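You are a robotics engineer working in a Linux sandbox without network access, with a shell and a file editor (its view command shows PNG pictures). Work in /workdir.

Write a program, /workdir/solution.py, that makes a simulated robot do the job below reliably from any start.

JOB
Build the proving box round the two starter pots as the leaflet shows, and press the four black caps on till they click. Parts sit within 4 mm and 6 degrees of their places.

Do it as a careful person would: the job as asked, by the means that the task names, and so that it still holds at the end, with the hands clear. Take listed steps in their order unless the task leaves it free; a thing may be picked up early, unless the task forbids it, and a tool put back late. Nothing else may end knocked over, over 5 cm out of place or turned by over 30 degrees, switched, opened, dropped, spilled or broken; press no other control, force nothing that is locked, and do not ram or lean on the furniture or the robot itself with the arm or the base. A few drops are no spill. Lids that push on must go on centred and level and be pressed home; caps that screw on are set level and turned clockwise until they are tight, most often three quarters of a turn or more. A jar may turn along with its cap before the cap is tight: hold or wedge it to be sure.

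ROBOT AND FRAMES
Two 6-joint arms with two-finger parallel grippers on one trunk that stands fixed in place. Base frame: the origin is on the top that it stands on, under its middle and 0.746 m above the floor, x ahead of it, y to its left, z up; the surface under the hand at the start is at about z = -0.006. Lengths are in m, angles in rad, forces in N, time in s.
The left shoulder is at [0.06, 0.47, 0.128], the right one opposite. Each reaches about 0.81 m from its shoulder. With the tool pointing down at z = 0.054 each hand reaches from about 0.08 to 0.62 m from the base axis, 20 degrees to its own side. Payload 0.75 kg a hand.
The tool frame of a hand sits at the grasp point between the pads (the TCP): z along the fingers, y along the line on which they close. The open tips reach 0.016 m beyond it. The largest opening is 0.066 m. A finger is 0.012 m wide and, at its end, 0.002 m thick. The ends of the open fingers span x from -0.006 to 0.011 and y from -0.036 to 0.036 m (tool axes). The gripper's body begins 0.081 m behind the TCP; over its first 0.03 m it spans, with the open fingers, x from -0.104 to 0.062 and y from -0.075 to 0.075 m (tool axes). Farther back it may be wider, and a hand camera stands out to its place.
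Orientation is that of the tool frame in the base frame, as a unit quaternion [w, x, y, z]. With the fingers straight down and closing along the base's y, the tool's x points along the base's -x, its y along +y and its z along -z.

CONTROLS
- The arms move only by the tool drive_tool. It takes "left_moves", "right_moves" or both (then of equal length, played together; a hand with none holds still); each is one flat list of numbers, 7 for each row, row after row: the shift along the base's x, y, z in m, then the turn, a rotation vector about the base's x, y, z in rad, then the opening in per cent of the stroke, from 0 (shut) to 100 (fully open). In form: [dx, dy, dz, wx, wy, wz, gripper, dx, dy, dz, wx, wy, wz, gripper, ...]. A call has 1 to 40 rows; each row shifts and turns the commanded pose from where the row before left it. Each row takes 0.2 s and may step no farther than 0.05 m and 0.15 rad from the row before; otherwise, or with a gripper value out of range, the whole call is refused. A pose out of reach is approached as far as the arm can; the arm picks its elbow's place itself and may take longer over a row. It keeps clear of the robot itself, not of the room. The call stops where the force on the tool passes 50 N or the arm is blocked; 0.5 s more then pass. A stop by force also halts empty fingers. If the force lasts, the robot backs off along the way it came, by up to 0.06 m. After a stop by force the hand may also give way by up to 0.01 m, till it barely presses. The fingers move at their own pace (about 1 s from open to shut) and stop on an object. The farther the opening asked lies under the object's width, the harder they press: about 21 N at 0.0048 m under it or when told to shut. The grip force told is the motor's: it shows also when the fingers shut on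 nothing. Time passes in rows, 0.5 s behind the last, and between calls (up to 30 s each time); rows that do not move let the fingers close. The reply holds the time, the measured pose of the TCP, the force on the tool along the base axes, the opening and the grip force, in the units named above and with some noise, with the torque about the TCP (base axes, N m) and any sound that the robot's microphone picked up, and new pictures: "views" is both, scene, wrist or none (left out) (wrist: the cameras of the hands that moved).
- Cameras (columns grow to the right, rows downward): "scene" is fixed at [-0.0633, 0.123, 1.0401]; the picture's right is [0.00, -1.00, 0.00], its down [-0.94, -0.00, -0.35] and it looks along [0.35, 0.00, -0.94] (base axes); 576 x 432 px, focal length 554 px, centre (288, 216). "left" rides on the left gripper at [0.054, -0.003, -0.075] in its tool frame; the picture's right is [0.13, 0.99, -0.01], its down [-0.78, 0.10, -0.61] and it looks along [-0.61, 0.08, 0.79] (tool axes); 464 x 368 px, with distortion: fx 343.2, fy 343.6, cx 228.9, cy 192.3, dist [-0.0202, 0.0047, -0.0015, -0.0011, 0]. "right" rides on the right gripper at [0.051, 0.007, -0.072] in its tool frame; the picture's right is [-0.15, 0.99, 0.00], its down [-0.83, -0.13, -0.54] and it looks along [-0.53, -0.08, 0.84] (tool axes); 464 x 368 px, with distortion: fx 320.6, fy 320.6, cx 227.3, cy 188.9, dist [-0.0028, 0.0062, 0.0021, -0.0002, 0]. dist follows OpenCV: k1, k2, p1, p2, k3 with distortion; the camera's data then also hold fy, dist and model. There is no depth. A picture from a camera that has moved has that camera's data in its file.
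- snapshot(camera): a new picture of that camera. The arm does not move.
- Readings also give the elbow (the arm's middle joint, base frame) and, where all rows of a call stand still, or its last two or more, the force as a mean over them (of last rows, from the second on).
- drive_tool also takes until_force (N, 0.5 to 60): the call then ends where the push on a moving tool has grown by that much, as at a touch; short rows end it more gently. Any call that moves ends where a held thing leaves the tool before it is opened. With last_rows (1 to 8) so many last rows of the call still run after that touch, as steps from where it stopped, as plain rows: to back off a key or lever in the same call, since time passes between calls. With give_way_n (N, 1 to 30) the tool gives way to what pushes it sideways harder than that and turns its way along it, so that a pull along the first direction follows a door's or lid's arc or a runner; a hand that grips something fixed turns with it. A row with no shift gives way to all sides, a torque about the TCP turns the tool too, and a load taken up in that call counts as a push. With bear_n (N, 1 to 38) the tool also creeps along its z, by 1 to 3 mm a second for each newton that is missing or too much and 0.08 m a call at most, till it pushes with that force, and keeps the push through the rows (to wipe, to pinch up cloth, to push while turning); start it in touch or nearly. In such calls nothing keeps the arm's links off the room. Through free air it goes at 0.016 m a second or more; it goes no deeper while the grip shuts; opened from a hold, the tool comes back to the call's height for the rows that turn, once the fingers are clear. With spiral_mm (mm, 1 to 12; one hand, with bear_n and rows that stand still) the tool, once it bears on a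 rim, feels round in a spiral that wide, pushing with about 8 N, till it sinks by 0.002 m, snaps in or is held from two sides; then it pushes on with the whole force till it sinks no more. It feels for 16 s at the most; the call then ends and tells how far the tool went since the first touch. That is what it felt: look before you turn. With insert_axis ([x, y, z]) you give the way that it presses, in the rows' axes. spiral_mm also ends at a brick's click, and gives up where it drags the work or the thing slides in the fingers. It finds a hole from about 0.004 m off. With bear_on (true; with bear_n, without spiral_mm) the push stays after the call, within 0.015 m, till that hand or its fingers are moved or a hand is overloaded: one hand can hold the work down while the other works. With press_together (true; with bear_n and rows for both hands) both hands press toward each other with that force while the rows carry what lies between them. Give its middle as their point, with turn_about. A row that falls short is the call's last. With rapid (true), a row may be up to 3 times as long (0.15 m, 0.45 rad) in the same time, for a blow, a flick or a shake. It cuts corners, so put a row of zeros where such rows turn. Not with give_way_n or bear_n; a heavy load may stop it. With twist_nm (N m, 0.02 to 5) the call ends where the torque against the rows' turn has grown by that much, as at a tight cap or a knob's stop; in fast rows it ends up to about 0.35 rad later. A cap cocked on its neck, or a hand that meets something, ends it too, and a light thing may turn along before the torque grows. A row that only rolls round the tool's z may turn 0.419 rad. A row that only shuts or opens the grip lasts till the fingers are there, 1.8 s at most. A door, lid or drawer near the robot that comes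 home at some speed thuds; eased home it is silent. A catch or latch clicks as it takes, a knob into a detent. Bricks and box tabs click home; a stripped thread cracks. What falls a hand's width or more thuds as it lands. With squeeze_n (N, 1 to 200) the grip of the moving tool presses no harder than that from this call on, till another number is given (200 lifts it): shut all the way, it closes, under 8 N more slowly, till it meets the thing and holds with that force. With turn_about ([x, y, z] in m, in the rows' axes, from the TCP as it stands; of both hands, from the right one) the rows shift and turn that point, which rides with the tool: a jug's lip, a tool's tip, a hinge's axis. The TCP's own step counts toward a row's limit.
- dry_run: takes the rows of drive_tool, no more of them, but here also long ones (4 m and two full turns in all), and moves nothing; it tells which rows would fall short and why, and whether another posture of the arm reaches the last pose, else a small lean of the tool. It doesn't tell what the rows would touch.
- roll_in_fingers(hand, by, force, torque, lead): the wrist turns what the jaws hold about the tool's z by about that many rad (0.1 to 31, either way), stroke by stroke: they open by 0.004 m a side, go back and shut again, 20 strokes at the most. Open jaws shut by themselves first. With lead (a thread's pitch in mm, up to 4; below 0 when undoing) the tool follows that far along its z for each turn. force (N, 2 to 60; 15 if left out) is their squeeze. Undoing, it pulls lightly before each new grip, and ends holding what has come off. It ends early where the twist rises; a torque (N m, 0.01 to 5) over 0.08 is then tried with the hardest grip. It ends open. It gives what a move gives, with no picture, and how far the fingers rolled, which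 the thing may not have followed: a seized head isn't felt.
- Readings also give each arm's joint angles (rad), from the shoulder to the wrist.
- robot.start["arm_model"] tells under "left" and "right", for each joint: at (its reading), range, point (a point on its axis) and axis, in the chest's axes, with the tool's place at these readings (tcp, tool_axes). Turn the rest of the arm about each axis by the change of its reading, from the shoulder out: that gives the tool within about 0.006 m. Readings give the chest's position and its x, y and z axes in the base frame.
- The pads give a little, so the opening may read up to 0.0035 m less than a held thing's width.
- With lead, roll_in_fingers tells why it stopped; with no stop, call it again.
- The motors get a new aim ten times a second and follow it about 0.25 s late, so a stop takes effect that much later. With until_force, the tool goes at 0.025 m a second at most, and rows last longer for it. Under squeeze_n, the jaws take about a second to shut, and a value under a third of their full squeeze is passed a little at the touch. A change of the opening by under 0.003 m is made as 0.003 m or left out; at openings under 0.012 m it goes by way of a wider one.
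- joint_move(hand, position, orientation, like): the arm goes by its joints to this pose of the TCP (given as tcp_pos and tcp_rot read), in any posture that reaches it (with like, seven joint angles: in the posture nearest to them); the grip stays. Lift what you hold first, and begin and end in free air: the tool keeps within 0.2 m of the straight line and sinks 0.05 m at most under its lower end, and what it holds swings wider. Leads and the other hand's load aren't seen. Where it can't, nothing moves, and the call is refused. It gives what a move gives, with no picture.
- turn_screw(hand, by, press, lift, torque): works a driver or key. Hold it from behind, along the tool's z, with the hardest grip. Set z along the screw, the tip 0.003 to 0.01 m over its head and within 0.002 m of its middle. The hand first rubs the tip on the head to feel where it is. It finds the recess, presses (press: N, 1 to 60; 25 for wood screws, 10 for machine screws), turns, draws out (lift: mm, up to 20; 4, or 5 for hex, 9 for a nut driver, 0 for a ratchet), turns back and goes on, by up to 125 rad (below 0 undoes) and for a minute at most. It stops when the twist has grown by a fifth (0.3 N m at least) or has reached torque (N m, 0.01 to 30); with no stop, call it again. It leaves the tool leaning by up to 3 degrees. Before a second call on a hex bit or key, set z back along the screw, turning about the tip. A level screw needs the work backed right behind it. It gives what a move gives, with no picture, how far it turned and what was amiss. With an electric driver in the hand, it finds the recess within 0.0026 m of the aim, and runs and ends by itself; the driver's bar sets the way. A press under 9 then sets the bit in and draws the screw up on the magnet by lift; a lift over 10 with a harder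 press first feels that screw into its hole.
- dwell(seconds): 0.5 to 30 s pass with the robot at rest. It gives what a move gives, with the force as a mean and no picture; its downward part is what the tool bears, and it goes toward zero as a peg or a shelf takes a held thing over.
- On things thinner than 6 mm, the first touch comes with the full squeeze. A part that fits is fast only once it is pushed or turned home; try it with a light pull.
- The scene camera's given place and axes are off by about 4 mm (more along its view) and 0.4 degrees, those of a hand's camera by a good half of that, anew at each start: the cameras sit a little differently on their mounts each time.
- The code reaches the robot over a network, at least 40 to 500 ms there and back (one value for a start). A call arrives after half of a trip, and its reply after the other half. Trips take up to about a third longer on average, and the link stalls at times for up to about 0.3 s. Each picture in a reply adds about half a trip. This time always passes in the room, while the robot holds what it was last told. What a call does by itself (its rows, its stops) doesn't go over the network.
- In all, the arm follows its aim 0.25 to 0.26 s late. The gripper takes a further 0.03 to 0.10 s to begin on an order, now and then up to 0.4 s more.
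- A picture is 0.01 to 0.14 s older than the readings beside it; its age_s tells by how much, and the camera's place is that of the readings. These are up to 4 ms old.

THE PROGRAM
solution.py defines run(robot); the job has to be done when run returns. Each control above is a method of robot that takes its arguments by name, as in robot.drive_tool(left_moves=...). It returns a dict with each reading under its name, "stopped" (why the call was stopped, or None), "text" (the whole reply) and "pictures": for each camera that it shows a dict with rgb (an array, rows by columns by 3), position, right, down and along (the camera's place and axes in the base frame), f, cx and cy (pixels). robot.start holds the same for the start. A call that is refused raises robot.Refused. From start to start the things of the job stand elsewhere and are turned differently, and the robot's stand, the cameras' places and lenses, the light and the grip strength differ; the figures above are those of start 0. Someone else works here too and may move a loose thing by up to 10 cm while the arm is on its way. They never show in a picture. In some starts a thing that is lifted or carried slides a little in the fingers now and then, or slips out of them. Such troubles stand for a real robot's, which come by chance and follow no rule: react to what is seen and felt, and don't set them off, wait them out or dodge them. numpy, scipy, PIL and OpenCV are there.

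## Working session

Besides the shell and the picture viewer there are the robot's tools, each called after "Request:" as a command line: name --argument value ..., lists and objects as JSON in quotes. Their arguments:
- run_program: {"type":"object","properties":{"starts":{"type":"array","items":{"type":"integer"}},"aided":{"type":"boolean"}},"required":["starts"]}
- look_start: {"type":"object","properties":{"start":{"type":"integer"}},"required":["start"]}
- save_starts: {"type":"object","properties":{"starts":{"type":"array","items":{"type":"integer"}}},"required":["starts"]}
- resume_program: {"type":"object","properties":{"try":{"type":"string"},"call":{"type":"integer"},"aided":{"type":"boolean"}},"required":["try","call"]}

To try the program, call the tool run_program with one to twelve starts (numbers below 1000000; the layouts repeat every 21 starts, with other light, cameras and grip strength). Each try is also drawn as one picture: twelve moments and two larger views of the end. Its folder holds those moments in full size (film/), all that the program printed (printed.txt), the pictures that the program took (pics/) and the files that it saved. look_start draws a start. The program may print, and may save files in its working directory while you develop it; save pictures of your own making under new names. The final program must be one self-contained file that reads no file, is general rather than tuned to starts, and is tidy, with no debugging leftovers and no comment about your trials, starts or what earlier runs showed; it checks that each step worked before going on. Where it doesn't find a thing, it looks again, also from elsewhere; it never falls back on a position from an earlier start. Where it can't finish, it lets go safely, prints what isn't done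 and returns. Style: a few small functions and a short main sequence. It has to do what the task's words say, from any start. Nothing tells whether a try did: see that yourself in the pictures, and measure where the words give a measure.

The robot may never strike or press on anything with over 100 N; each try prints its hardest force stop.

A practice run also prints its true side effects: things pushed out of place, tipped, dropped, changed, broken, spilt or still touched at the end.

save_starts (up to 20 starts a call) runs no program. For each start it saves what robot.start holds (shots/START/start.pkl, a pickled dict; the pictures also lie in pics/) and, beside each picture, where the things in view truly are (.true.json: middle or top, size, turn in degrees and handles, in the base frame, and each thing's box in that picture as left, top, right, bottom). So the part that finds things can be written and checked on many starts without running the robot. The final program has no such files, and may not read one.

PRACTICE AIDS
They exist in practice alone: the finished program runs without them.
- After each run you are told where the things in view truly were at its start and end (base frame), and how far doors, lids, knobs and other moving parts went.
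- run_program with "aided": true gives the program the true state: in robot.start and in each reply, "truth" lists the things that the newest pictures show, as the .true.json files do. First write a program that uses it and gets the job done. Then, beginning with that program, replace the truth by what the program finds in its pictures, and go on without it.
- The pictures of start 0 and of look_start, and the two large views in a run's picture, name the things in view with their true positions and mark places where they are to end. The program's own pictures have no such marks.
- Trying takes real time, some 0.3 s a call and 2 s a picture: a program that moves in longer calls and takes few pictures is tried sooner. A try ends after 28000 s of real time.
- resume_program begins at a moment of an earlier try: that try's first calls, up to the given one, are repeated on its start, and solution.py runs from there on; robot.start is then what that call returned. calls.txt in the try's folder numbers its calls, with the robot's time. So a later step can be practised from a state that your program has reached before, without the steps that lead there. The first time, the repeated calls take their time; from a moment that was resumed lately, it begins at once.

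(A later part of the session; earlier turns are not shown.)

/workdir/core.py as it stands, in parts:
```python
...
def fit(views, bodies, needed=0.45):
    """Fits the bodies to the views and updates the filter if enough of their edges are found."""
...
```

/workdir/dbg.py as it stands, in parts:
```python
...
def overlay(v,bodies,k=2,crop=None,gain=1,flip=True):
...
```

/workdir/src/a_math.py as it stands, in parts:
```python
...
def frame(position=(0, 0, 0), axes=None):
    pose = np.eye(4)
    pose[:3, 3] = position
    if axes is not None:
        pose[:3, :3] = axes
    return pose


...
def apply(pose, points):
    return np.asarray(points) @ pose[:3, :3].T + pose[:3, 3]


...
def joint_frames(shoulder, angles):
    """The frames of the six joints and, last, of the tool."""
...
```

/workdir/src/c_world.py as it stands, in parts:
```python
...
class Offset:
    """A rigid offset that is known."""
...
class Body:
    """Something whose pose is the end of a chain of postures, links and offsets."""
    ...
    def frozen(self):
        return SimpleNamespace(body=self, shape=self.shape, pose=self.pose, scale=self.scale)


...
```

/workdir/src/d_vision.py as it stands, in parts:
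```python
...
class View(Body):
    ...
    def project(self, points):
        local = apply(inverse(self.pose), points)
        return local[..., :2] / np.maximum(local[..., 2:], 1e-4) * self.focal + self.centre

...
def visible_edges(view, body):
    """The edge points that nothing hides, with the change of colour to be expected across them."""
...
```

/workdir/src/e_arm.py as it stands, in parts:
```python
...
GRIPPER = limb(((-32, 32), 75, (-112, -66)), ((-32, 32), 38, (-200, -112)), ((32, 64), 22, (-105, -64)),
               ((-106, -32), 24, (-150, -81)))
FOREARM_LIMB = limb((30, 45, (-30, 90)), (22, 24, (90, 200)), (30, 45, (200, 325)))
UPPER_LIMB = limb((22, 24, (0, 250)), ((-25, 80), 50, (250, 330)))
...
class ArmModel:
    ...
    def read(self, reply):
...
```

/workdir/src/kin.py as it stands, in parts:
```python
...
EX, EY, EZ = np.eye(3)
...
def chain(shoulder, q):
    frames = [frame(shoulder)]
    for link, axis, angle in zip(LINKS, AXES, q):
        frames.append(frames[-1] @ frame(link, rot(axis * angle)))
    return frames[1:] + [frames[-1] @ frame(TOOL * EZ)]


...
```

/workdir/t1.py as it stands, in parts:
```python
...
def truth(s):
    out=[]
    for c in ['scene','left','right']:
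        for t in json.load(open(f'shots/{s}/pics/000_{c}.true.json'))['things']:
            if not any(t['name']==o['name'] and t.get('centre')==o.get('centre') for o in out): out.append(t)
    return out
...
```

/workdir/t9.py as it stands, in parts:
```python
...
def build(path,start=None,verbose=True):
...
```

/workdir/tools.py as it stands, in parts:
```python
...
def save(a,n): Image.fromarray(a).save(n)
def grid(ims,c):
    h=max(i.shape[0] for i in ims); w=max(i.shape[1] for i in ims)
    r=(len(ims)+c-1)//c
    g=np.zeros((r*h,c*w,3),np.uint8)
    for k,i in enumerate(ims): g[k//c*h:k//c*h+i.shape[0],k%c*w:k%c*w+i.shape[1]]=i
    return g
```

```bash
cd /workdir && cat src/c_world.py src/d_vision.py
```

```text
# ---------------------------------------------------------------- what is known, and how well

class Numbers:
    """Some uncertain numbers that take up a slot of the filter's state."""

    def __init__(self, world, value, spread):
        self.world, self.value = world, np.array(value, float)
        size = len(world.covariance)
        self.slot = slice(size, size + len(spread))
        world.covariance = np.pad(world.covariance, (0, len(spread)))
        world.unknowns.append(self)
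        self.loosen(spread)

    def loosen(self, spread, axes=None):
        root = np.diag(spread) if axes is None else axes @ np.diag(spread)
        self.world.covariance[self.slot, self.slot] += root @ root.T

    def derive(self, rows):
        """From now on the errors of these numbers are rows times the state's errors."""
        covariance = self.world.covariance
        covariance[self.slot] = rows @ covariance
        covariance[:, self.slot] = covariance @ rows.T

    def rows(self):
        return np.eye(len(self.world.covariance))[self.slot]

    def nudged(self, value, step):
        return value + step


class Link(Numbers):
    """An uncertain rigid offset."""

    def __init__(self, world, pose=np.eye(4), spread=np.zeros(6)):
        super().__init__(world, pose, spread)

    def nudged(self, value, step):
        return value @ frame(step[:3], rot(step[3:]))

    def extend(self, pose, motion):
        pose = pose @ self.value
        if motion is not None:
            motion[:, self.slot] += adjoint(pose)
        return pose


class Offset:
    """A rigid offset that is known."""

    def __init__(self, pose):
        self.value = pose

    def extend(self, pose, motion):
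        return pose @ self.value


class Posture:
    """An arm's joint readings; each joint is off by a constant and sags under its load."""

    def __init__(self, shoulder, errors, readings):
        self.shoulder, self.errors, self.readings = shoulder, errors, readings
        self.effect = np.hstack([np.eye(6), np.diag(gravity_torques(shoulder, readings))])

    @property
    def angles(self):
        return self.readings + self.effect @ self.errors.value

    def extend(self, pose, motion):
        if motion is not None:
            motion[:, self.errors.slot] += jacobian(self.shoulder, self.angles) @ self.effect
        return tool_pose(self.shoulder, self.angles)


class Body:
    """Something whose pose is the end of a chain of postures, links and offsets."""

    def __init__(self, world, chain, shape=None, sized=False):
        self.world, self.chain, self.shape, self.sized = world, chain, shape, sized

    def locate(self, motion=None):
        pose = np.eye(4)
        for item in self.chain:
            pose = item.extend(pose, motion)
        return pose

    pose = property(locate)

    @property
    def scale(self):
        return self.world.scale if self.sized else 1.0

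    @property
    def middle(self):
        return apply(self.pose, self.shape.middle * self.scale)

    def motion(self):
        """How the body moves (a twist in the base frame) with each number of the state."""
        motion = np.zeros((6, len(self.world.covariance)))
        self.locate(motion)
        return motion

    def loosen(self, shift, twist, about=None):
        """Adds doubt (mm, degrees) along and about the axes of a frame: by default level, at the origin."""
        about = frame(self.pose[:3, 3]) if about is None else about
        spread = np.r_[np.broadcast_to(shift, 3) * MM, np.broadcast_to(twist, 3) * DEG]
        self.chain[-1].loosen(spread, adjoint(inverse(self.pose) @ about))

    def put(self, pose, parent):
        """Says that the body is at pose and moves with parent."""
        link = self.chain[-1]
        self.chain, link.value = parent.chain + [link], inverse(parent.pose) @ pose
        link.derive(0 * link.rows())

    def attach(self, parent):
        """Lets the body move with parent from now on; what is known of it stays."""
        pose, link = self.pose, self.chain[-1]
        link.derive(adjoint(inverse(pose)) @ (self.motion() - parent.motion()))
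        self.chain, link.value = parent.chain + [link], inverse(parent.pose) @ pose

    def frozen(self):
        return SimpleNamespace(body=self, shape=self.shape, pose=self.pose, scale=self.scale)


class World:
    """The state of the Kalman filter and the bodies that are known to be there."""

    def __init__(self):
        self.covariance, self.unknowns = np.zeros((0, 0)), []
        self.size = Numbers(self, [1.0], [0.05])
        self.table = Body(self, [Link(self, frame(-5 * MM * EZ), (0, 0, 6 * MM, 0.0005, 0.0005, 0))])
        self.bodies, self.arms = [], []

    @property
    def scale(self):
        return self.size.value[0]

    def remember(self):
        return [item.value for item in self.unknowns], self.covariance.copy()

    def recall(self, memory, step=None):
        values, covariance = memory
        self.covariance = covariance.copy()
        for item, value in zip(self.unknowns, values):
            item.value = value if step is None else item.nudged(value, step[item.slot])


def cast(solids, eye, rays):
    """What rays from eye meet first among frozen bodies."""
    hit = SimpleNamespace(reach=np.full(len(rays), np.inf), solid=np.full(len(rays), -1),
                          piece=np.full(len(rays), -1), material=np.zeros(len(rays), int),
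                          normal=np.tile(EZ, (len(rays), 1)))
    for number, solid in enumerate(solids):
        shape, axes = solid.shape, solid.pose[:3, :3]
        reach, plane = shape.cast((eye - solid.pose[:3, 3]) @ axes / solid.scale, rays @ axes / solid.scale)
        nearer = np.flatnonzero(reach < hit.reach)
        if len(nearer):
            plane = plane[nearer]
            hit.reach[nearer], hit.solid[nearer], hit.piece[nearer] = reach[nearer], number, shape.owner[plane]
            hit.material[nearer] = shape.materials[shape.owner[plane]]
            hit.normal[nearer] = shape.planes[plane, :3] @ axes.T
    return hit


# ---------------------------------------------------------------- pictures

OPPONENTS = np.array([[1 / 3, 1 / 3, 1 / 3], [1, -1, 0], [0, 1, -1]], np.float32)
PEAKS = 6


def camera_pose(picture):
    left, _, right = np.linalg.svd(np.c_[picture["right"], picture["down"], picture["along"]])
    return frame(picture["position"], left @ right)


class View(Body):
    """A picture without lens distortion, in log opponent colours, and where it was taken."""

    def __init__(self, world, chain, picture, white, arm=None):
        super().__init__(world, chain)
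        self.white, self.arm = white, arm
        self.focal = np.array([picture["f"], picture.get("fy", picture["f"])])
        self.centre = np.array([picture["cx"], picture["cy"]]) - 0.5
        rgb = picture["rgb"]
        self.size = np.array(rgb.shape[1::-1])
        if "dist" in picture:
            lens = np.r_[np.c_[np.diag(self.focal), self.centre], [EZ]]
            maps = cv2.initUndistortRectifyMap(lens, np.array(picture["dist"], float), None, lens,
                                               rgb.shape[1::-1], cv2.CV_32FC1)
            rgb = cv2.remap(rgb, *maps, cv2.INTER_CUBIC, borderMode=cv2.BORDER_REPLICATE)
        self.rgb = rgb.astype(np.float32)
        self.robot = [body.frozen() for other in world.arms
                      for body in (other.fingers if other is arm else other.fingers + other.limbs())]
        smooth = colour_of(cv2.GaussianBlur(self.rgb, (0, 0), 1.1)[::3])
        self.grain = np.median(abs(smooth[:, 2:] - smooth[:, :-2]), axis=(0, 1)) * 0.75 + 0.001

    def project(self, points):
        local = apply(inverse(self.pose), points)
        return local[..., :2] / np.maximum(local[..., 2:], 1e-4) * self.focal + self.centre

    def rays(self, pixels):
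        return unit(np.c_[(pixels - self.centre) / self.focal, np.ones(len(pixels))]) @ self.pose[:3, :3].T

    def shows(self, pixels, border=3):
        return ((pixels > border) & (pixels < self.size - 1 - border)).all(-1)

    def sample(self, pixels):
        grid = pixels.reshape(len(pixels), -1, 2).astype(np.float32)
        values = cv2.remap(self.rgb, grid, None, cv2.INTER_LINEAR, borderMode=cv2.BORDER_REPLICATE)
        return values.reshape(*pixels.shape[:-1], 3)

    def scenery(self, body=None):
        """All that can hide something in this view; body comes first."""
        others = [other.frozen() for other in self.world.bodies if other is not body and other.shape is not PANE]
        return ([body.frozen()] if body else []) + others + [item for item in self.robot if item.body is not body]


def colour_of(rgb):
    return np.log(rgb + 10) @ OPPONENTS.T


def subset(record, chosen):
    return SimpleNamespace(**{name: values[chosen] for name, values in vars(record).items()})


def joined(records):
    return SimpleNamespace(**{name: np.concatenate([vars(item)[name] for item in records])
                              for name in vars(records[0])})


# ---------------------------------------------------------------- fitting edges

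def facing_edges(view, body):
    """The points on the body's outline and creases that lie in the picture."""
    shape, pose = body.shape, body.pose
    eye = apply(inverse(pose), view.pose[:3, 3]) / body.scale
    front = (shape.planes @ np.append(eye, 1) > 0)[shape.faces]
    normals = shape.planes[shape.faces, :3]
    crease = front.all(1) & ((normals[:, 0] * normals[:, 1]).sum(1) < 0.5)
    index = np.flatnonzero(crease | (front[:, 0] != front[:, 1]))
    points = apply(pose, shape.points[index] * body.scale)
    pixels = view.project(points)
    strides = view.project(points + shape.strides[index] @ pose[:3, :3].T * 0.01) - pixels
    edges = SimpleNamespace(index=index, points=points, pixels=pixels, length=100 * norm(strides, axis=1),
                            along=unit(strides), across=unit(strides[:, ::-1] * (-1, 1)))
    return subset(edges, view.shows(pixels) & (edges.length > 0.5))


def visible_edges(view, body):
    """The edge points that nothing hides, with the change of colour to be expected across them."""
    edges, eye = facing_edges(view, body), view.pose[:3, 3]
    count = len(edges.index)
    rays = view.rays(np.vstack([edges.pixels - 1.2 * edges.across, edges.pixels + 1.2 * edges.across]))
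    hit = cast(view.scenery(body) if count else [], eye, rays)
    toward = np.tile(edges.points - eye, (2, 1))
    beyond = np.minimum(hit.reach, 9)[:, None] * rays - toward
    own = (hit.solid == 0) & (hit.piece == np.tile(body.shape.owner[body.shape.faces[edges.index, 0]], 2))
    level = abs((beyond * hit.normal).sum(1)) < 0.3 * MM
    clear = own | level | ((beyond * hit.normal).sum(1) < 0) & ((beyond * rays).sum(1) > -3 * MM) | (hit.solid < 0)
    material, normal = hit.material.reshape(2, count), hit.normal.reshape(2, count, 3)
    alike = material[0] == material[1]
    flush = alike & level.reshape(2, count).all(0) & ((normal[0] * normal[1]).sum(1) > 0.8)
    colour = COLOURS[material] + 0.35 * (normal[..., 2:] - 1) * EX
    edges.change, edges.doubt = colour[1] - colour[0], np.hypot(*COLOUR_SPREADS[material])
    edges.weight = np.minimum(edges.length / 5, 1) * np.where(alike, 0.4, 1)
    edges.outline = (hit.solid.reshape(2, count) != 0).any(0)
    if body.shape is PANE:
        inward = np.diff(own.reshape(2, count).astype(float), axis=0).T
        edges.change, edges.doubt = inward * (-0.15, -0.12, -0.03), np.tile((0.15, 0.05, 0.15), (count, 1))
        flush |= alike
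    return subset(edges, own.reshape(2, count).any(0) & clear.reshape(2, count).all(0) & ~flush)


def find_peaks(view, edges, reach):
    """Adds the places and strengths of the picture's likeliest edges across each model point."""
    steps = np.arange(-reach - 3, reach + 3.1, 0.5)
    sideways = np.linspace(-0.5, 0.5, 5) * np.clip(edges.length, 3, 9)[:, None]
    pixels = (edges.pixels[:, None, None] + steps[:, None, None] * edges.across[:, None, None]
              + sideways[:, None, :, None] * edges.along[:, None, None])
    profile = cv2.GaussianBlur(view.sample(pixels).mean(2), (9, 1), 1.4)
    slope = (profile[:, 2:] - profile[:, :-2])[:, 4:-4]
    level = cv2.blur(profile, (25, 1))[:, 5:-5] + 10
    size = norm(slope @ OPPONENTS.T / view.grain, axis=2)
    before, here, after = size[:, :-2], size[:, 1:-1], size[:, 2:]
    places = steps[6:-6] + 0.25 * (after - before) / np.maximum(2 * here - before - after, 1e-6)
    change = (slope / level)[:, 1:-1] @ OPPONENTS.T
    power = ((change / view.grain) ** 2).sum(2)
    probe = change / edges.doubt[:, None] ** 2
    agreement = (probe * edges.change[:, None]).sum(2) / (norm(probe * edges.doubt[:, None], axis=2) + 1e-9)
    strength = (0.7 * power ** 2 / (power ** 2 + 200) + 0.3 * power / (power + 200)) * np.minimum(2 * ndtr(agreement), 1)
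    strength *= (here > before) & (here >= after)
    best = np.argsort(-strength, axis=1)[:, :PEAKS + int(reach / 5)]
    edges.strengths = np.take_along_axis(strength, best, 1).astype(np.float32)
    edges.places = np.clip(np.take_along_axis(places, best, 1), -99, 99).astype(np.float32)


def pixel_rates(view, body, edges):
    """How far each edge point moves across its edge with each number of the state."""
    pose = view.pose
    local = apply(inverse(pose), edges.points)
    gains = edges.across * view.focal / local[:, 2:]
    gains = np.c_[gains, -(gains * local[:, :2]).sum(1) / local[:, 2]] @ pose[:3, :3].T
    rates = np.hstack([gains, np.cross(edges.points, gains)]) @ (body.motion() - view.motion())
    if body.sized:
        rates[:, body.world.size.slot] += (gains * (edges.points - body.pose[:3, 3])).sum(1, keepdims=True) / body.scale
    return rates, norm(gains, axis=1)


def measure(views, bodies, modes, reach=None):
    """The visible edge points of the bodies in the views, each with the picture's edges near it."""
    pairs = [(view, body, visible_edges(view, body)) for view in views for body in bodies]
    pairs = [pair for pair in pairs if len(pair[2].index)]
    for view, body, edges in pairs:
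        rates, pixels_per_metre = pixel_rates(view, body, edges)
        lines = body.shape.lines[edges.index]
        shared = np.maximum(np.bincount(lines, edges.weight)[lines], 3)
        bias = 0.25 ** 2 + (0.15 * MM * pixels_per_metre) ** 2
        edges.rates, edges.precision = rates @ modes, edges.weight / (0.4 ** 2 + 0.5 * shared * bias)
    if not pairs:
        return None
    if reach is None:
        reach = int(np.clip(3 * max(np.quantile(norm(edges.rates, axis=1), 0.9) for *_, edges in pairs), 4, 60))
    for view, _, edges in pairs:
        find_peaks(view, edges, reach)
    return joined([edges for *_, edges in pairs])


def matches(edges, shifts, width):
    """For shifted edge points: how well they meet the picture's edges, and where those are."""
    pulls = edges.strengths * np.exp(-0.5 * np.minimum(((edges.places - shifts[..., None].astype(np.float32))
                                                        / width) ** 2, 50))
    sharp = pulls * pulls + 1e-12
    return pulls.max(-1), (sharp * edges.places).sum(-1) / sharp.sum(-1)


def settle(edges, guesses, origin, widths, weight):
    """Moves each guess to the best fit nearby; also gives the fits' precision matrices."""
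    for width in widths:
        quality, goals = matches(edges, (guesses - origin) @ edges.rates.T, width)
        weighted = (weight * quality / (quality + 0.15))[:, None] * edges.rates.T / max(width, 1) ** 2
        precisions = np.eye(len(origin)) + weighted @ edges.rates
        guesses = np.linalg.solve(precisions, weighted @ (goals + edges.rates @ origin)[..., None])[..., 0]
    return guesses, precisions


def best_guess(edges):
    """Searches all that the filter holds possible for the best fit."""
    count = edges.rates.shape[1]
    blur = np.quantile(norm(edges.rates, axis=1), 0.9)
    share = min(1, 350 / len(edges.index))
    edges = subset(edges, RANDOM.random(len(edges.index)) < share)
    width = np.clip(blur / 4, 1, 3.5)
    guesses = RANDOM.standard_normal((int(np.clip(40 * blur ** 2, 100, 6000)), count))
    guesses *= RANDOM.uniform(0.3, 1.3, (len(guesses), 1))
    table = matches(edges, np.arange(-64, 65)[:, None] * np.ones(len(edges.index)), width)[0]
    cells = np.clip(guesses @ edges.rates.T + 64.5, 0, 128).astype(int)
    scores = table[cells, np.arange(len(edges.index))] @ edges.weight
    guesses = np.vstack([np.zeros(count), guesses[np.argsort(-scores)[:int(np.clip(5 * blur, 6, 40))]]])
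    guesses = settle(edges, guesses, np.zeros(count), np.geomspace(width + 0.5, 0.9, 7), edges.weight)[0]
    scores = matches(edges, guesses @ edges.rates.T, 0.9)[0] @ edges.weight / share - 0.5 * (guesses ** 2).sum(1)
    return guesses[scores.argmax()]


def free_modes(views, bodies):
    """The independent ways, each of one standard deviation, in which the state can change these views."""
    world = bodies[0].world
    motions = [item.motion() for item in [*views, *bodies]]
    rows = np.vstack([world.size.rows() * 0.1] + [motion - motions[0] for motion in motions[1:]])
    values, vectors = np.linalg.eigh(rows @ world.covariance @ rows.T)
    keep = values >= min(1e-9, values[-1])
    return world.covariance @ rows.T @ vectors[:, keep] / np.sqrt(values[keep])


def fit(views, bodies, needed=0.45):
    """Fits the bodies to the views and updates the filter if enough of their edges are found."""
    world = bodies[0].world
    memory, modes = world.remember(), free_modes(views, bodies)
    result = SimpleNamespace(good=False, support=0.0, amount=0.0, surprise=0.0)
    edges = measure(views, bodies, modes)
    if edges is None or edges.weight.sum() < 4:
        return result
    guess, origin = best_guess(edges), np.zeros(modes.shape[1])
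    for _ in range(3):
        if abs(edges.rates @ (guess - origin)).max() > 1.5:
            world.recall(memory, modes @ guess)
            edges, origin = measure(views, bodies, modes, 5), guess
        if edges is None:
            world.recall(memory)
            return result
        (guess,), (precision,) = settle(edges, guess[None], origin, (1.3, 1.0, 0.8), edges.precision)
    result.amount, result.surprise = edges.weight.sum(), norm(guess)
    result.support = matches(edges, edges.rates @ (guess - origin), 1.0)[0] @ edges.weight / result.amount
    result.good = result.support >= needed and result.amount >= 4
    world.recall(memory, modes @ guess if result.good else None)
    if result.good:
        world.covariance -= modes @ (np.eye(len(guess)) - np.linalg.inv(precision)) @ modes.T
    return result
```

```bash
cd /workdir && cat src/e_arm.py dbg.py t9.py tools.py t1.py; cat solution.py
```

```text
# ---------------------------------------------------------------- the arms

def limb(*boxes):
    return Shape(*[block(*box, "black", sharp=False) for box in boxes])


GRIPPER = limb(((-32, 32), 75, (-112, -66)), ((-32, 32), 38, (-200, -112)), ((32, 64), 22, (-105, -64)),
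               ((-106, -32), 24, (-150, -81)))
FOREARM_LIMB = limb((30, 45, (-30, 90)), (22, 24, (90, 200)), (30, 45, (200, 325)))
UPPER_LIMB = limb((22, 24, (0, 250)), ((-25, 80), 50, (250, 330)))
SLACK = np.array([0.3 * MM] * 3 + [0.0015] * 3)


class ArmModel:
    """Where an arm, its fingers and its camera truly are."""

    def __init__(self, world, name, start):
        self.world, self.name, self.white = world, name, np.array([5.1, 0.1, 0.13])
        model = start["arm_model"][name]
        self.shoulder = np.add(model["point"][1], (0, 0, start["chest position"][2]))
        sign = np.sign(model["axis"][0][2])
        self.signs = np.array([sign, 1, 1, sign, 1, sign])
        self.errors = Numbers(world, np.zeros(12), [0.015, 0.015, 0.025, 0.04, 0.03, 0.03] + [0.003] * 3 + [0.01] * 3)
        self.posture = Posture(self.shoulder, self.errors, self.readings(start))
        self.slack = Link(world, spread=SLACK)
        self.hand = Body(world, [self, self.slack])
        mount = inverse(tool_pose(self.shoulder, self.posture.readings)) @ camera_pose(start["pictures"][name])
        self.mount = Link(world, mount, [2 * MM, 2 * MM, 3 * MM] + [0.005] * 3)
        self.fingers = [Body(world, self.hand.chain + [Offset(frame())], FINGERS[side]) for side in (-1, 1)]
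        self.read(start)
        world.arms.append(self)

    def extend(self, pose, motion):
        return self.posture.extend(pose, motion)

    def readings(self, reply):
        """The joint angles, refined by the tool's position, which is told more finely."""
        angles = np.delete(reply[self.name + "_joint angles"], 2) * self.signs
        position = tool_pose(self.shoulder, angles)[:3, 3]
        rates = jacobian(self.shoulder, angles, position)[:3]
        return angles + rates.T @ np.linalg.solve(rates @ rates.T + 0.01 * np.eye(3),
                                                  reply[self.name + "_tcp_pos"] - position)

    def read(self, reply):
        readings = self.readings(reply)
        kept = math.exp(-norm(readings - self.posture.readings) / 0.5)
        self.world.covariance[self.slack.slot] *= kept
        self.world.covariance[:, self.slack.slot] *= kept
        self.slack.value = stepped(frame(), kept * difference(self.slack.value, frame()))
        self.slack.loosen(SLACK * math.sqrt(1 - kept ** 2))
        self.posture = Posture(self.shoulder, self.errors, readings)
        self.gap = reply[self.name + "_finger_gap"]
        for finger, side in zip(self.fingers, (-1, 1)):
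            finger.chain[-1].value = frame(side * self.gap / 2 * EY)

    def limbs(self):
        frames = joint_frames(self.shoulder, self.posture.angles)
        return [Body(self.world, [Offset(frames[joint])], shape)
                for joint, shape in ((1, UPPER_LIMB), (2, FOREARM_LIMB), (6, GRIPPER))]

    def view(self, picture, link):
        """The picture as a view; link keeps a copy of the hand's slack for it."""
        link.value = self.slack.value
        link.derive(self.slack.rows())
        return View(self.world, [self.posture, link, self.mount], picture, self.white, self)
import os; os.system('python3 /workdir/build.py')
from core import *
from tools import *
import time
np.set_printoptions(precision=2,suppress=True,linewidth=170)
def overlay(v,bodies,k=2,crop=None,gain=1,flip=True):
    im=up((255*np.clip(v.rgb*gain/255,0,1)**.8).astype(np.uint8),k); U=[]
    for b in bodies:
        e=visible_edges(v,b)
        for p,a,w in zip(e.pixels,e.along,e.weight):
            c=(p+.5)*k-.5; cv2.line(im,tuple(np.round((c-a*1)*16).astype(int)),tuple(np.round((c+a*1)*16).astype(int)),(0,255,255),1,cv2.LINE_AA,4)
    if crop is not None:
        c=(v.project(crop[0])*k).astype(int); h=crop[1]; c=np.clip(c,h,v.size*k-h).astype(int); im=im[c[1]-h:c[1]+h,c[0]-h:c[0]+h]
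    return np.ascontiguousarray(im[::-1,::-1]) if v.arm and flip else im
SH={'proving box base':'BASE','water dish':'DISH','pot shelf':'SHELF','rye starter pot':'RYE','wheat starter pot':'WHEAT','corner post':'POST','window pane':'PANE','end panel':'PANEL','proving box lid':'LID','dial thermometer':'THERMOMETER','post cap':'CAP'}
from dbg import *
import core,sys
def build(path,start=None,verbose=True):
    L=pickle.load(open(path,'rb'))
    if start is not None:
        s0=load(start); s0['truth']=json.load(open(f'shots/{start}/pics/000_scene.true.json'))['things']; L=[s0]+L
    w=World(); A={n:ArmModel(w,n,L[0]) for n in('left','right')}
    s=L[0]['truth'][0]['size'][0]/.22
    w.size.value=np.array([s])
    for t in L[0]['truth']:
        sh=getattr(core,SH[t['name']]); b=Body(w,[Link(w)],sh,True); b.t=t; b.name=SH[t['name']]
        R=rot(EZ*t['yaw']*DEG)
        if t['tilt']>170: R=R@rot(EX*np.pi)
        elif t['tilt']>45: continue
        b.put(frame(t['centre']-R@sh.middle*s+EZ*(-.005-L[0]['truth'][0]['foot_top_z'][0]),R),w.table)
        b.loosen((1,1,.6*(sh is not BASE)),(t['tilt'],t['tilt'],.6),frame(b.middle)); w.bodies.append(b)
    base=w.bodies[0]; V=[]
    for i,r in enumerate(L):
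        for a in A.values(): a.read(r)
        for n,p in r['pictures'].items():
            if n in A:
                v=A[n].view(p,Link(w)); v.i=i; V.append(v)
                if i==0:
                    f=fit([v],A[n].fingers); 
                    if verbose: print('fingers',n,round(f.support,2),round(f.surprise,1))
    o=[]
    for v in sorted(V,key=lambda v:-visible_edges(v,base).weight.sum()):
        f=fit([v],[base]); o.append('%.2f/%d/%.1f'%(f.support,f.amount,f.surprise))
    if verbose: print(*o)
    return w,A,V
if __name__=='__main__':
    t0=time.time(); w,A,V=build('runs/002_start0/log.pkl',0); print(time.time()-t0)
    for b in w.bodies[1:]:
        f=fit(V,[b],.2); print(b.name,'%.2f/%d/%.1f'%(f.support,f.amount,f.surprise),1000*(b.middle-b.t['centre']))
    print(time.time()-t0,w.scale,[a.errors.value*1000 for a in A.values()])
    save(grid([overlay(v,w.bodies) for v in V if v.i in(12,14,15,18)],2),'pics/a.png')
import pickle, json, numpy as np, cv2
from PIL import Image
def load(s): return pickle.load(open(f'shots/{s}/start.pkl','rb'))
def up(a,k=2): return cv2.resize(a,None,fx=k,fy=k,interpolation=cv2.INTER_CUBIC)
def save(a,n): Image.fromarray(a).save(n)
def grid(ims,c):
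    h=max(i.shape[0] for i in ims); w=max(i.shape[1] for i in ims)
    r=(len(ims)+c-1)//c
    g=np.zeros((r*h,c*w,3),np.uint8)
    for k,i in enumerate(ims): g[k//c*h:k//c*h+i.shape[0],k%c*w:k%c*w+i.shape[1]]=i
    return g
from tools import *
S=[s for s in range(20) if s!=17]
def truth(s):
    out=[]
    for c in ['scene','left','right']:
        for t in json.load(open(f'shots/{s}/pics/000_{c}.true.json'))['things']:
            if not any(t['name']==o['name'] and t.get('centre')==o.get('centre') for o in out): out.append(t)
    return out
if __name__=='__main__':
  for s in S:
    d=load(s); T=truth(s)
    b=[t for t in T if t['name']=='proving box base'][0]
    p=d['pictures']['scene']
    print(s,'base',b['centre'],b['yaw'],b['size'],b['foot_top_z'],'sh',d['arm_model']['left']['point'][1],d['chest position'],'cam',p['position'],p['f'],'dist' in p)
import numpy as np
import cv2

EX, EY, EZ = np.eye(3)
MM = 0.001


def rot(vector):
    return cv2.Rodrigues(np.asarray(vector, float))[0]


def rotvec(matrix):
    from scipy.spatial.transform import Rotation
    return Rotation.from_matrix(matrix[:3, :3]).as_rotvec()


def frame(position=(0, 0, 0), axes=None):
    result = np.eye(4)
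    result[:3, 3] = position
    if axes is not None:
        result[:3, :3] = axes
    return result

inv = np.linalg.inv
UPPER = np.array([0.0595, 0, 0.3])
FORE, TOOL = 0.3, 0.1998
LINKS = [np.zeros(3), np.zeros(3), UPPER, FORE * EZ, np.zeros(3), np.zeros(3)]
AXES = [EZ, EY, EY, EZ, EY, EZ]


def chain(shoulder, q):
    frames = [frame(shoulder)]
    for link, axis, angle in zip(LINKS, AXES, q):
        frames.append(frames[-1] @ frame(link, rot(axis * angle)))
    return frames[1:] + [frames[-1] @ frame(TOOL * EZ)]


def ik(shoulder, T):
    w = T[:3, 3] - TOOL * T[:3, 2] - shoulder
    up, d = np.linalg.norm(UPPER), np.linalg.norm(w)
    c = (d * d - up * up - FORE * FORE) / (2 * up * FORE)
    if abs(c) > 1: return None
    bend, lean = np.arccos(c), np.arctan2(UPPER[0], UPPER[2])
    q1 = np.arctan2(w[1], w[0])
    q2 = np.arctan2(np.hypot(w[0], w[1]), w[2]) - np.arctan2(FORE * np.sin(bend), up + FORE * c) - lean
    q3 = bend + lean
    R = (rot(EZ * q1) @ rot(EY * (q2 + q3))).T @ T[:3, :3]
    return np.array([q1, q2, q3, np.arctan2(R[1, 2], R[0, 2]), np.arccos(np.clip(R[2, 2],-1,1)), np.arctan2(R[2, 1], -R[2, 0])])
import pickle,time
from scipy.spatial.transform import Rotation as Rot
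LOG=[]
def q2R(q): return Rot.from_quat([q[1],q[2],q[3],q[0]]).as_matrix()
DOWN=np.diag([-1.,1,-1])
class Arm:
    def __init__(s,robot,n):
        s.r=robot; s.n=n; s.sh=np.array([.06,.47 if n=='left' else -.47,.128])
        s.T=frame(robot.start[n+'_tcp_pos'],DOWN); s.g=100
    def go(s,T,views='none',tag='',still=1,**kw):
        d=T[:3,3]-s.T[:3,3]; w=rotvec(T[:3,:3]@s.T[:3,:3].T)
        n=max(1,int(np.ceil(max(np.linalg.norm(d)/0.03,np.linalg.norm(w)/0.12))))
        rows=[*(d/n),*(w/n),s.g]*n+[0,0,0,0,0,0,s.g]*still
        r=s.r.drive_tool(**{s.n+'_moves':[float(x) for x in rows]},views=views,**kw)
        s.T=T; r['cmd']=T; r['arm']=s.n; r['tag']=tag; LOG.append(r)
        if r['stopped']: print(len(LOG),r['stopped'])
        return r
def run(robot):
    import os,socket
    print(os.cpu_count(),socket.gethostname(),os.getcwd(),cv2.__version__)
    L=Arm(robot,'left'); R=Arm(robot,'right')
    LOG.append(robot.start)
    b=[t for t in robot.start['truth'] if t['name']=='proving box base'][0]
    c=np.array(b['centre']); B=frame(c,rot(EZ*np.radians(b['yaw'])))
    for A,sg in ((L,1),(R,-1)):
        A.go(frame([*A.T[:2,3],.3],DOWN))
        A.go(frame([.26,sg*.16,.33],DOWN),'wrist' if sg>0 else 'both','first',still=2)
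    def look(A,uv,yaw,dist,tag):
        c=(B@[*uv,0.01,1])[:3]; az=np.arctan2(*(c-A.sh)[1::-1]); best=None
        for lean in np.arange(0,.9,.05):
          for d in (dist,dist+.05,dist+.1,dist+.15):
           for dy in (0,.3,-.3,.6,-.6):
            Rm=rot(-lean*np.array([-np.sin(az),np.cos(az),0]))@rot(EZ*(yaw+dy))@rot(EY*.15)@DOWN
            p=c-Rm@np.array([-.38,0,.92])*d-Rm@[.05,0,-.072]
            T=frame(p,Rm); q=ik(A.sh,T)
            if q is None or q[2]<.6 or q[4]>2.1 or q[4]<.3 or p[2]<.2 or p[0]>b['centre'][0]+.04 or p[0]<.17: continue
            cost=lean+4*(d-dist)+abs(dy)
            if best is None or cost<best[0]: best=(cost,T)
        if best:
            A.go(best[1],'wrist',tag,still=2)
    for A,sg in ((L,1),(R,-1)):
        A.go(frame([.33,sg*.4,.33],DOWN))
    for A,sg in ((L,1),(R,-1)):
        for yaw in (0,-.8,-1.6,-2.2): look(A,(0,0),sg*yaw,.3,'cal')
        if sg>0:
            for uv,yaw in (((-.28,.05),0),((-.3,-.08),0),((-.32,-.08),1.2)): look(A,uv,yaw,.36,'survey')
        else:
            for uv,yaw in (((.25,.05),0),((.36,.08),0),((.34,.03),-1.2),((.32,-.1),-1.5),((.3,-.08),0)): look(A,uv,yaw,.36,'survey')
        A.go(frame([.33,sg*.4,.33],DOWN),'scene' if sg<0 else 'none','end')
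    pickle.dump(LOG,open('log.pkl','wb'))
```

View /workdir/start0/pics/000_scene.png

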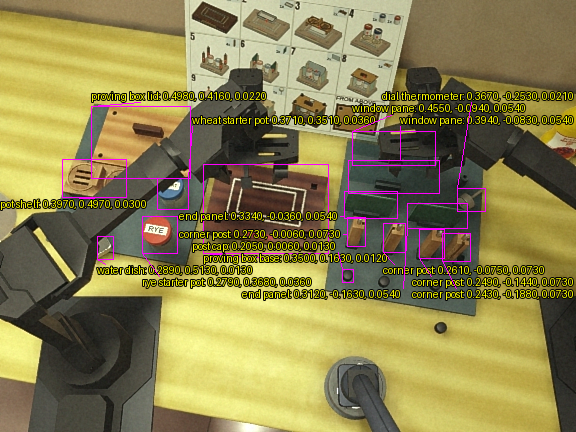

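```bash
cd /workdir && python3 t9.py && ls runs runs/002_start0 && python3 -c "
from t1 import *
for t in truth(0): print(t)
" | cut -c1-420
```

```text
fingers right 0.74 1.7
fingers left 0.68 1.3
0.88/322/0.9 0.89/304/1.0 0.84/264/1.4 0.89/232/1.1 0.90/185/1.9 0.88/146/1.5 0.78/68/0.7 0.93/16/1.3 0.93/21/1.3 0.78/21/1.4 0.85/13/1.0 0.90/13/0.5 0.93/4/0.4 0.88/8/1.4 0.00/0/0.0 0.00/0/0.0 0.00/0/0.0 0.00/0/0.0 0.00/0/0.0 0.00/0/0.0 0.00/0/0.0 0.00/0/0.0 0.00/0/0.0 0.00/0/0.0 0.00/0/0.0 0.00/0/0.0 0.00/0/0.0 0.00/0/0.0 0.00/0/0.0
0.6508586406707764
DISH 0.81/81/2.8 [ 1.29 -1.73  0.75]
SHELF 0.71/794/5.5 [ 1.84 -1.64 -2.37]
RYE 0.65/131/2.9 [ 1.37 -0.69 -1.41]
WHEAT 0.61/278/2.5 [ 0.72 -0.67 -0.41]
POST 0.76/536/2.9 [ 0.22  0.76 -0.69]
POST 0.74/617/2.5 [-0.    0.59 -0.71]
POST 0.74/403/1.8 [-0.24  0.21 -0.87]
POST 0.74/341/2.3 [-0.44 -0.26 -0.88]
PANE 0.44/564/4.8 [ 0.05 -0.76 -0.83]
PANEL 0.62/581/4.7 [ 0.23 -0.29 -2.24]
PANE 0.53/545/4.0 [-0.04 -0.23 -0.55]
PANEL 0.59/457/3.4 [ 0.01 -0.1  -2.01]
LID 0.61/767/6.6 [ 0.3  -1.55 -0.13]
CAP 0.82/34/0.7 [ 0.04  0.28 -1.68]
2.7094502449035645 1.0281317137180392 [array([  5.15, -15.03,   7.52, -30.35, -25.63,  10.55,   0.  ,   1.44,   1.25,  -2.73,   5.61,   0.05]), array([  0.68,   2.25,   8.93,  -5.8 ,   0.62, -68.33,   0.  ,  -0.2 ,  -2.3 ,   2.45,   1.3 ,  -0.21])]
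runs:
002_start0
003_start18
003_start19
004_start18
004_start19
005_start18
006_start1
006_start11
006_start13
006_start14
006_start2
006_start3
006_start4
006_start5
006_start7
006_start8

runs/002_start0:
calls.txt
film
film.png
log.pkl
pics
printed.txt
solution.py
{'name': 'proving box base', 'centre': [0.35, 0.163, 0.012], 'size': [0.227, 0.155, 0.036], 'yaw': -100.0, 'tilt': 0, 'foot_top_z': [-0.006, 0.03], 'box': [203, 164, 328, 253]}
{'name': 'water dish', 'centre': [0.289, 0.513, 0.013], 'size': [0.103, 0.054, 0.018], 'yaw': -146.0, 'tilt': 0, 'foot_top_z': [0.004, 0.022], 'box': [97, 236, 113, 259]}
{'name': 'pot shelf', 'centre': [0.397, 0.497, 0.03], 'size': [0.14, 0.072, 0.052], 'yaw': -100.0, 'tilt': 0, 'foot_top_z': [0.004, 0.056], 'box': [62, 159, 126, 197]}
{'name': 'rye starter pot', 'centre': [0.279, 0.368, 0.036], 'size': [0.055, 0.055, 0.064], 'yaw': -100.0, 'tilt': 0, 'foot_top_z': [0.004, 0.068], 'box': [142, 216, 177, 253]}
{'name': 'wheat starter pot', 'centre': [0.371, 0.351, 0.036], 'size': [0.055, 0.055, 0.064], 'yaw': -100.0, 'tilt': 0, 'foot_top_z': [0.004, 0.068], 'box': [157, 178, 188, 209]}
{'name': 'corner post', 'centre': [0.273, -0.006, 0.073], 'size': [0.021, 0.021, 0.137], 'yaw': -100.0, 'tilt': 0, 'foot_top_z': [0.004, 0.142], 'box': [347, 217, 365, 246]}
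{'name': 'corner post', 'centre': [0.261, -0.075, 0.073], 'size': [0.021, 0.021, 0.137], 'yaw': -10.0, 'tilt': 0, 'foot_top_z': [0.004, 0.142], 'box': [383, 223, 405, 252]}
{'name': 'corner post', 'centre': [0.249, -0.144, 0.073], 'size': [0.021, 0.021, 0.137], 'yaw': -100.0, 'tilt': 0, 'foot_top_z': [0.004, 0.142], 'box': [419, 229, 444, 258]}
{'name': 'corner post', 'centre': [0.243, -0.188, 0.073], 'size': [0.021, 0.021, 0.137], 'yaw': 171.0, 'tilt': 0, 'foot_top_z': [0.004, 0.142], 'box': [442, 233, 470, 261]}
{'name': 'window pane', 'centre': [0.394, -0.083, 0.054], 'size': [0.163, 0.004, 0.1], 'yaw': -100.0, 'tilt': 2, 'foot_top_z': [0.004, 0.104], 'box': [348, 160, 439, 193]}
{'name': 'end panel', 'centre': [0.334, -0.036, 0.054], 'size': [0.091, 0.004, 0.1], 'yaw': -100.0, 'tilt': 2, 'foot_top_z': [0.004, 0.104], 'box': [344, 191, 397, 218]}
{'name': 'window pane', 'centre': [0.455, -0.094, 0.054], 'size': [0.163, 0.004, 0.1], 'yaw': -100.0, 'tilt': 2, 'foot_top_z': [0.004, 0.104], 'box': [352, 131, 435, 165]}
{'name': 'end panel', 'centre': [0.312, -0.163, 0.054], 'size': [0.091, 0.004, 0.1], 'yaw': -100.0, 'tilt': 2, 'foot_top_z': [0.004, 0.104], 'box': [407, 203, 467, 228]}
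{'name': 'proving box lid', 'centre': [0.498, 0.416, 0.022], 'size': [0.206, 0.134, 0.035], 'yaw': 80.0, 'tilt': 0, 'foot_top_z': [0.004, 0.039], 'box': [91, 106, 190, 178]}
{'name': 'dial thermometer', 'centre': [0.367, -0.253, 0.021], 'size': [0.033, 0.033, 0.058], 'yaw': -144.0, 'tilt': 92, 'foot_top_z': [0.002, 0.041], 'box': [457, 188, 485, 211]}
{'name': 'post cap', 'centre': [0.205, 0.006, 0.013], 'size': [0.021, 0.021, 0.018], 'yaw': -100.0, 'tilt': 0, 'foot_top_z': [0.004, 0.022], 'box': [342, 269, 353, 282]}
```

```bash
cd /workdir && cat > t10.py <<'E'
from t9 import *
names=sys.argv[1].split(','); n=int(sys.argv[2]); 
path=sys.argv[3] if len(sys.argv)>3 else 'runs/002_start0/log.pkl'
w,A,V=build(path,0 if '002' in path else None,False)
for b in w.bodies[1:]: fit(V,[b],.2)
ims=[]
for nm in names:
    c=[(visible_edges(v,b).length.sum(),v,b) for v in V for b in w.bodies if b.name==nm]
    c.sort(key=lambda x:-x[0]); used=set()
    for _,v,b in c:
        if id(v) in used: continue
        used.add(id(v))
        px=v.project(apply(b.pose,b.shape.corners*b.scale)); px=np.clip(px,0,v.size); h=(px.max(0)-px.min(0)).max()/2+6
        k=200/min(h,183)
        cen=(px.max(0)+px.min(0))/2
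        for bodies in ([],[b]):
            im=overlay(v,bodies,k,None,1.25,False); cc=np.clip((cen*k).astype(int),200,(v.size*k).astype(int)-200)
            ims.append(im[cc[1]-200:cc[1]+200,cc[0]-200:cc[0]+200][::-1,::-1])
        if len(used)>=n: break
save(grid(ims,4),'pics/a.png')
E
python3 t10.py SHELF 6
```

```text
(no output)
```

View /workdir/pics/a.png

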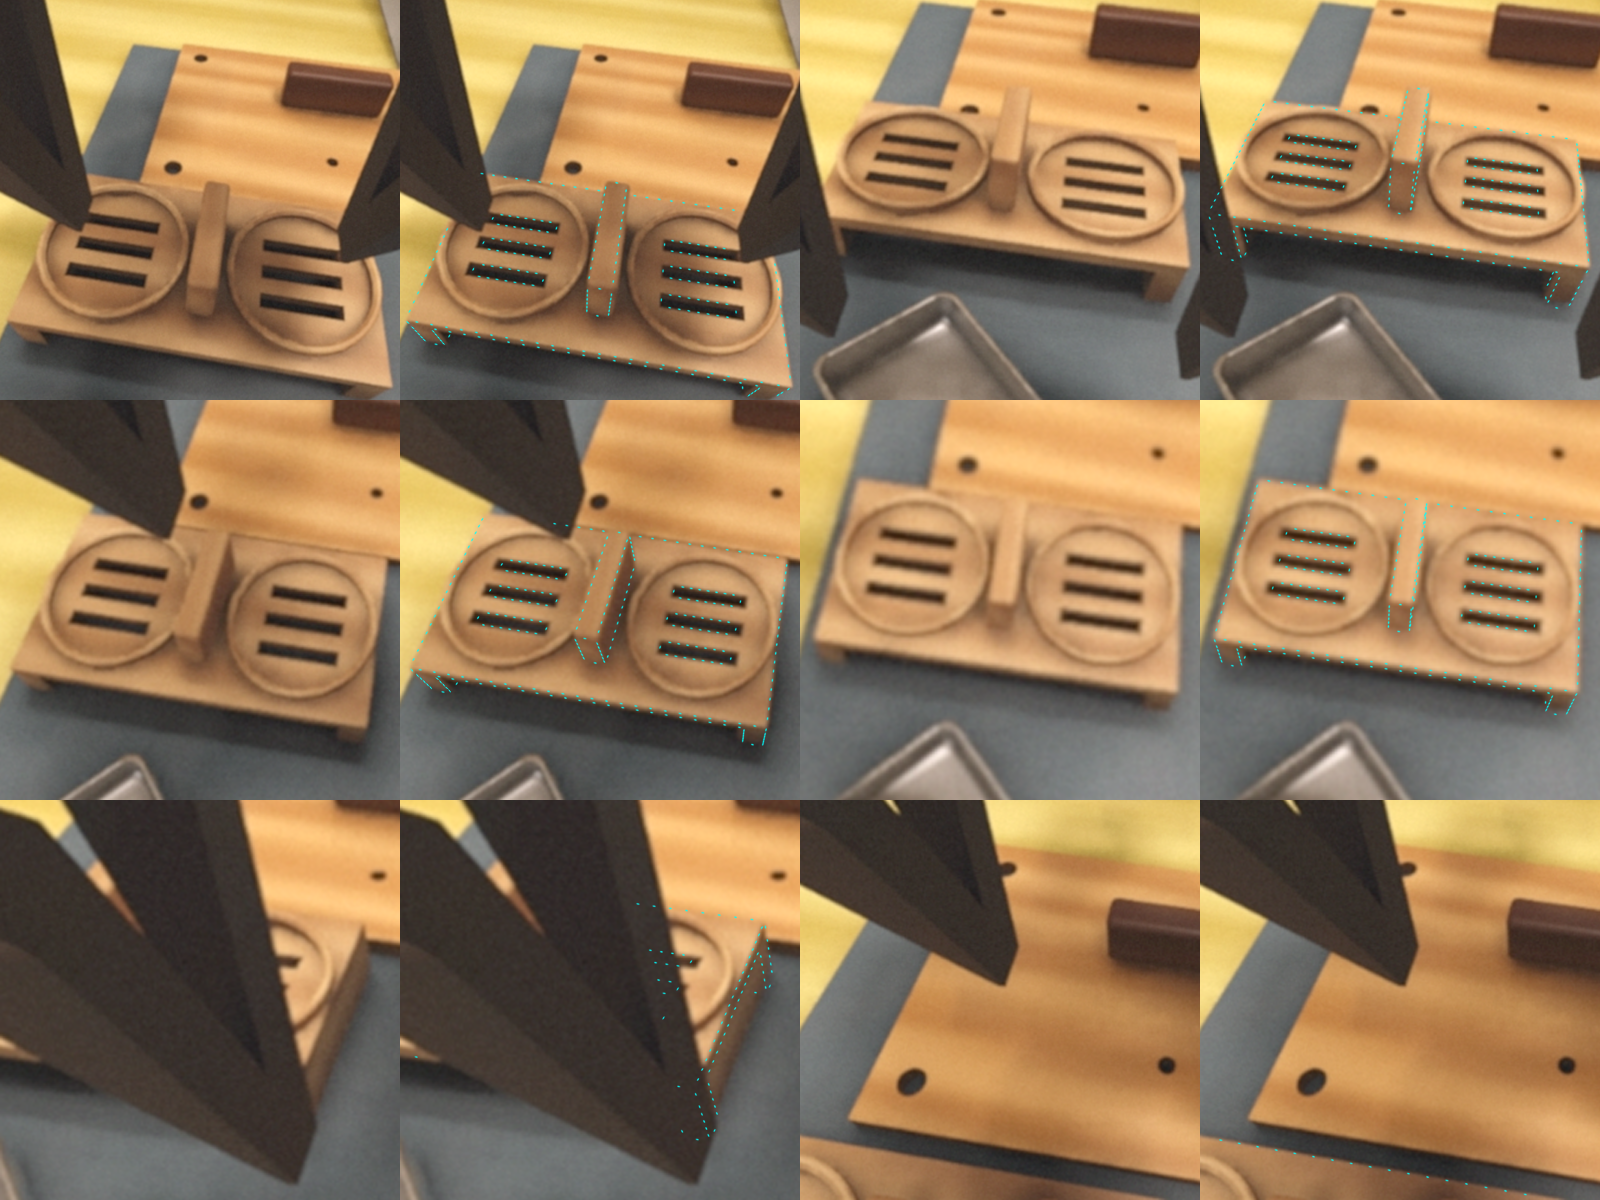

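```bash
cd /workdir && python3 - <<'E'
import re
s=open('src/d_vision.py').read()
s=s.replace('''        self.robot = [body.frozen() for other in world.arms
                      for body in (other.fingers if other is arm else other.fingers + other.limbs())]
''','''        self.robot = [body for other in world.arms for body in other.fingers + ([] if other is arm else other.limbs)]
''')
s=s.replace('''        others = [other.frozen() for other in self.world.bodies if other is not body and other.shape is not PANE]
        return ([body.frozen()] if body else []) + others + [item for item in self.robot if item.body is not body]
''','''        others = [other for other in self.world.bodies + self.robot if other is not body and other.shape is not PANE]
        return [item.frozen() for item in ([body] if body else []) + others]
''')
open('src/d_vision.py','w').write(s)
s=open('src/e_arm.py').read()
s=s.replace('''        self.fingers = [Body(world, self.hand.chain + [Offset(frame())], FINGERS[side]) for side in (-1, 1)]
''','')
s=s.replace('''        for finger, side in zip(self.fingers, (-1, 1)):
            finger.chain[-1].value = frame(side * self.gap / 2 * EY)

    def limbs(self):
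        frames = joint_frames(self.shoulder, self.posture.angles)
        return [Body(self.world, [Offset(frames[joint])], shape)
                for joint, shape in ((1, UPPER_LIMB), (2, FOREARM_LIMB), (6, GRIPPER))]
''','''        self.fingers = [Body(self.world, [self.posture, self.slack, Offset(frame(side * self.gap / 2 * EY))], shape)
                        for side, shape in FINGERS.items()]
        frames = joint_frames(self.shoulder, self.posture.angles)
        self.limbs = [Body(self.world, [Offset(frames[joint])], shape)
                      for joint, shape in ((1, UPPER_LIMB), (2, FOREARM_LIMB), (6, GRIPPER))]
''')
open('src/e_arm.py','w').write(s)
E
python3 t10.py DISH,WHEAT,LID 2
```

```text
(no output)
```

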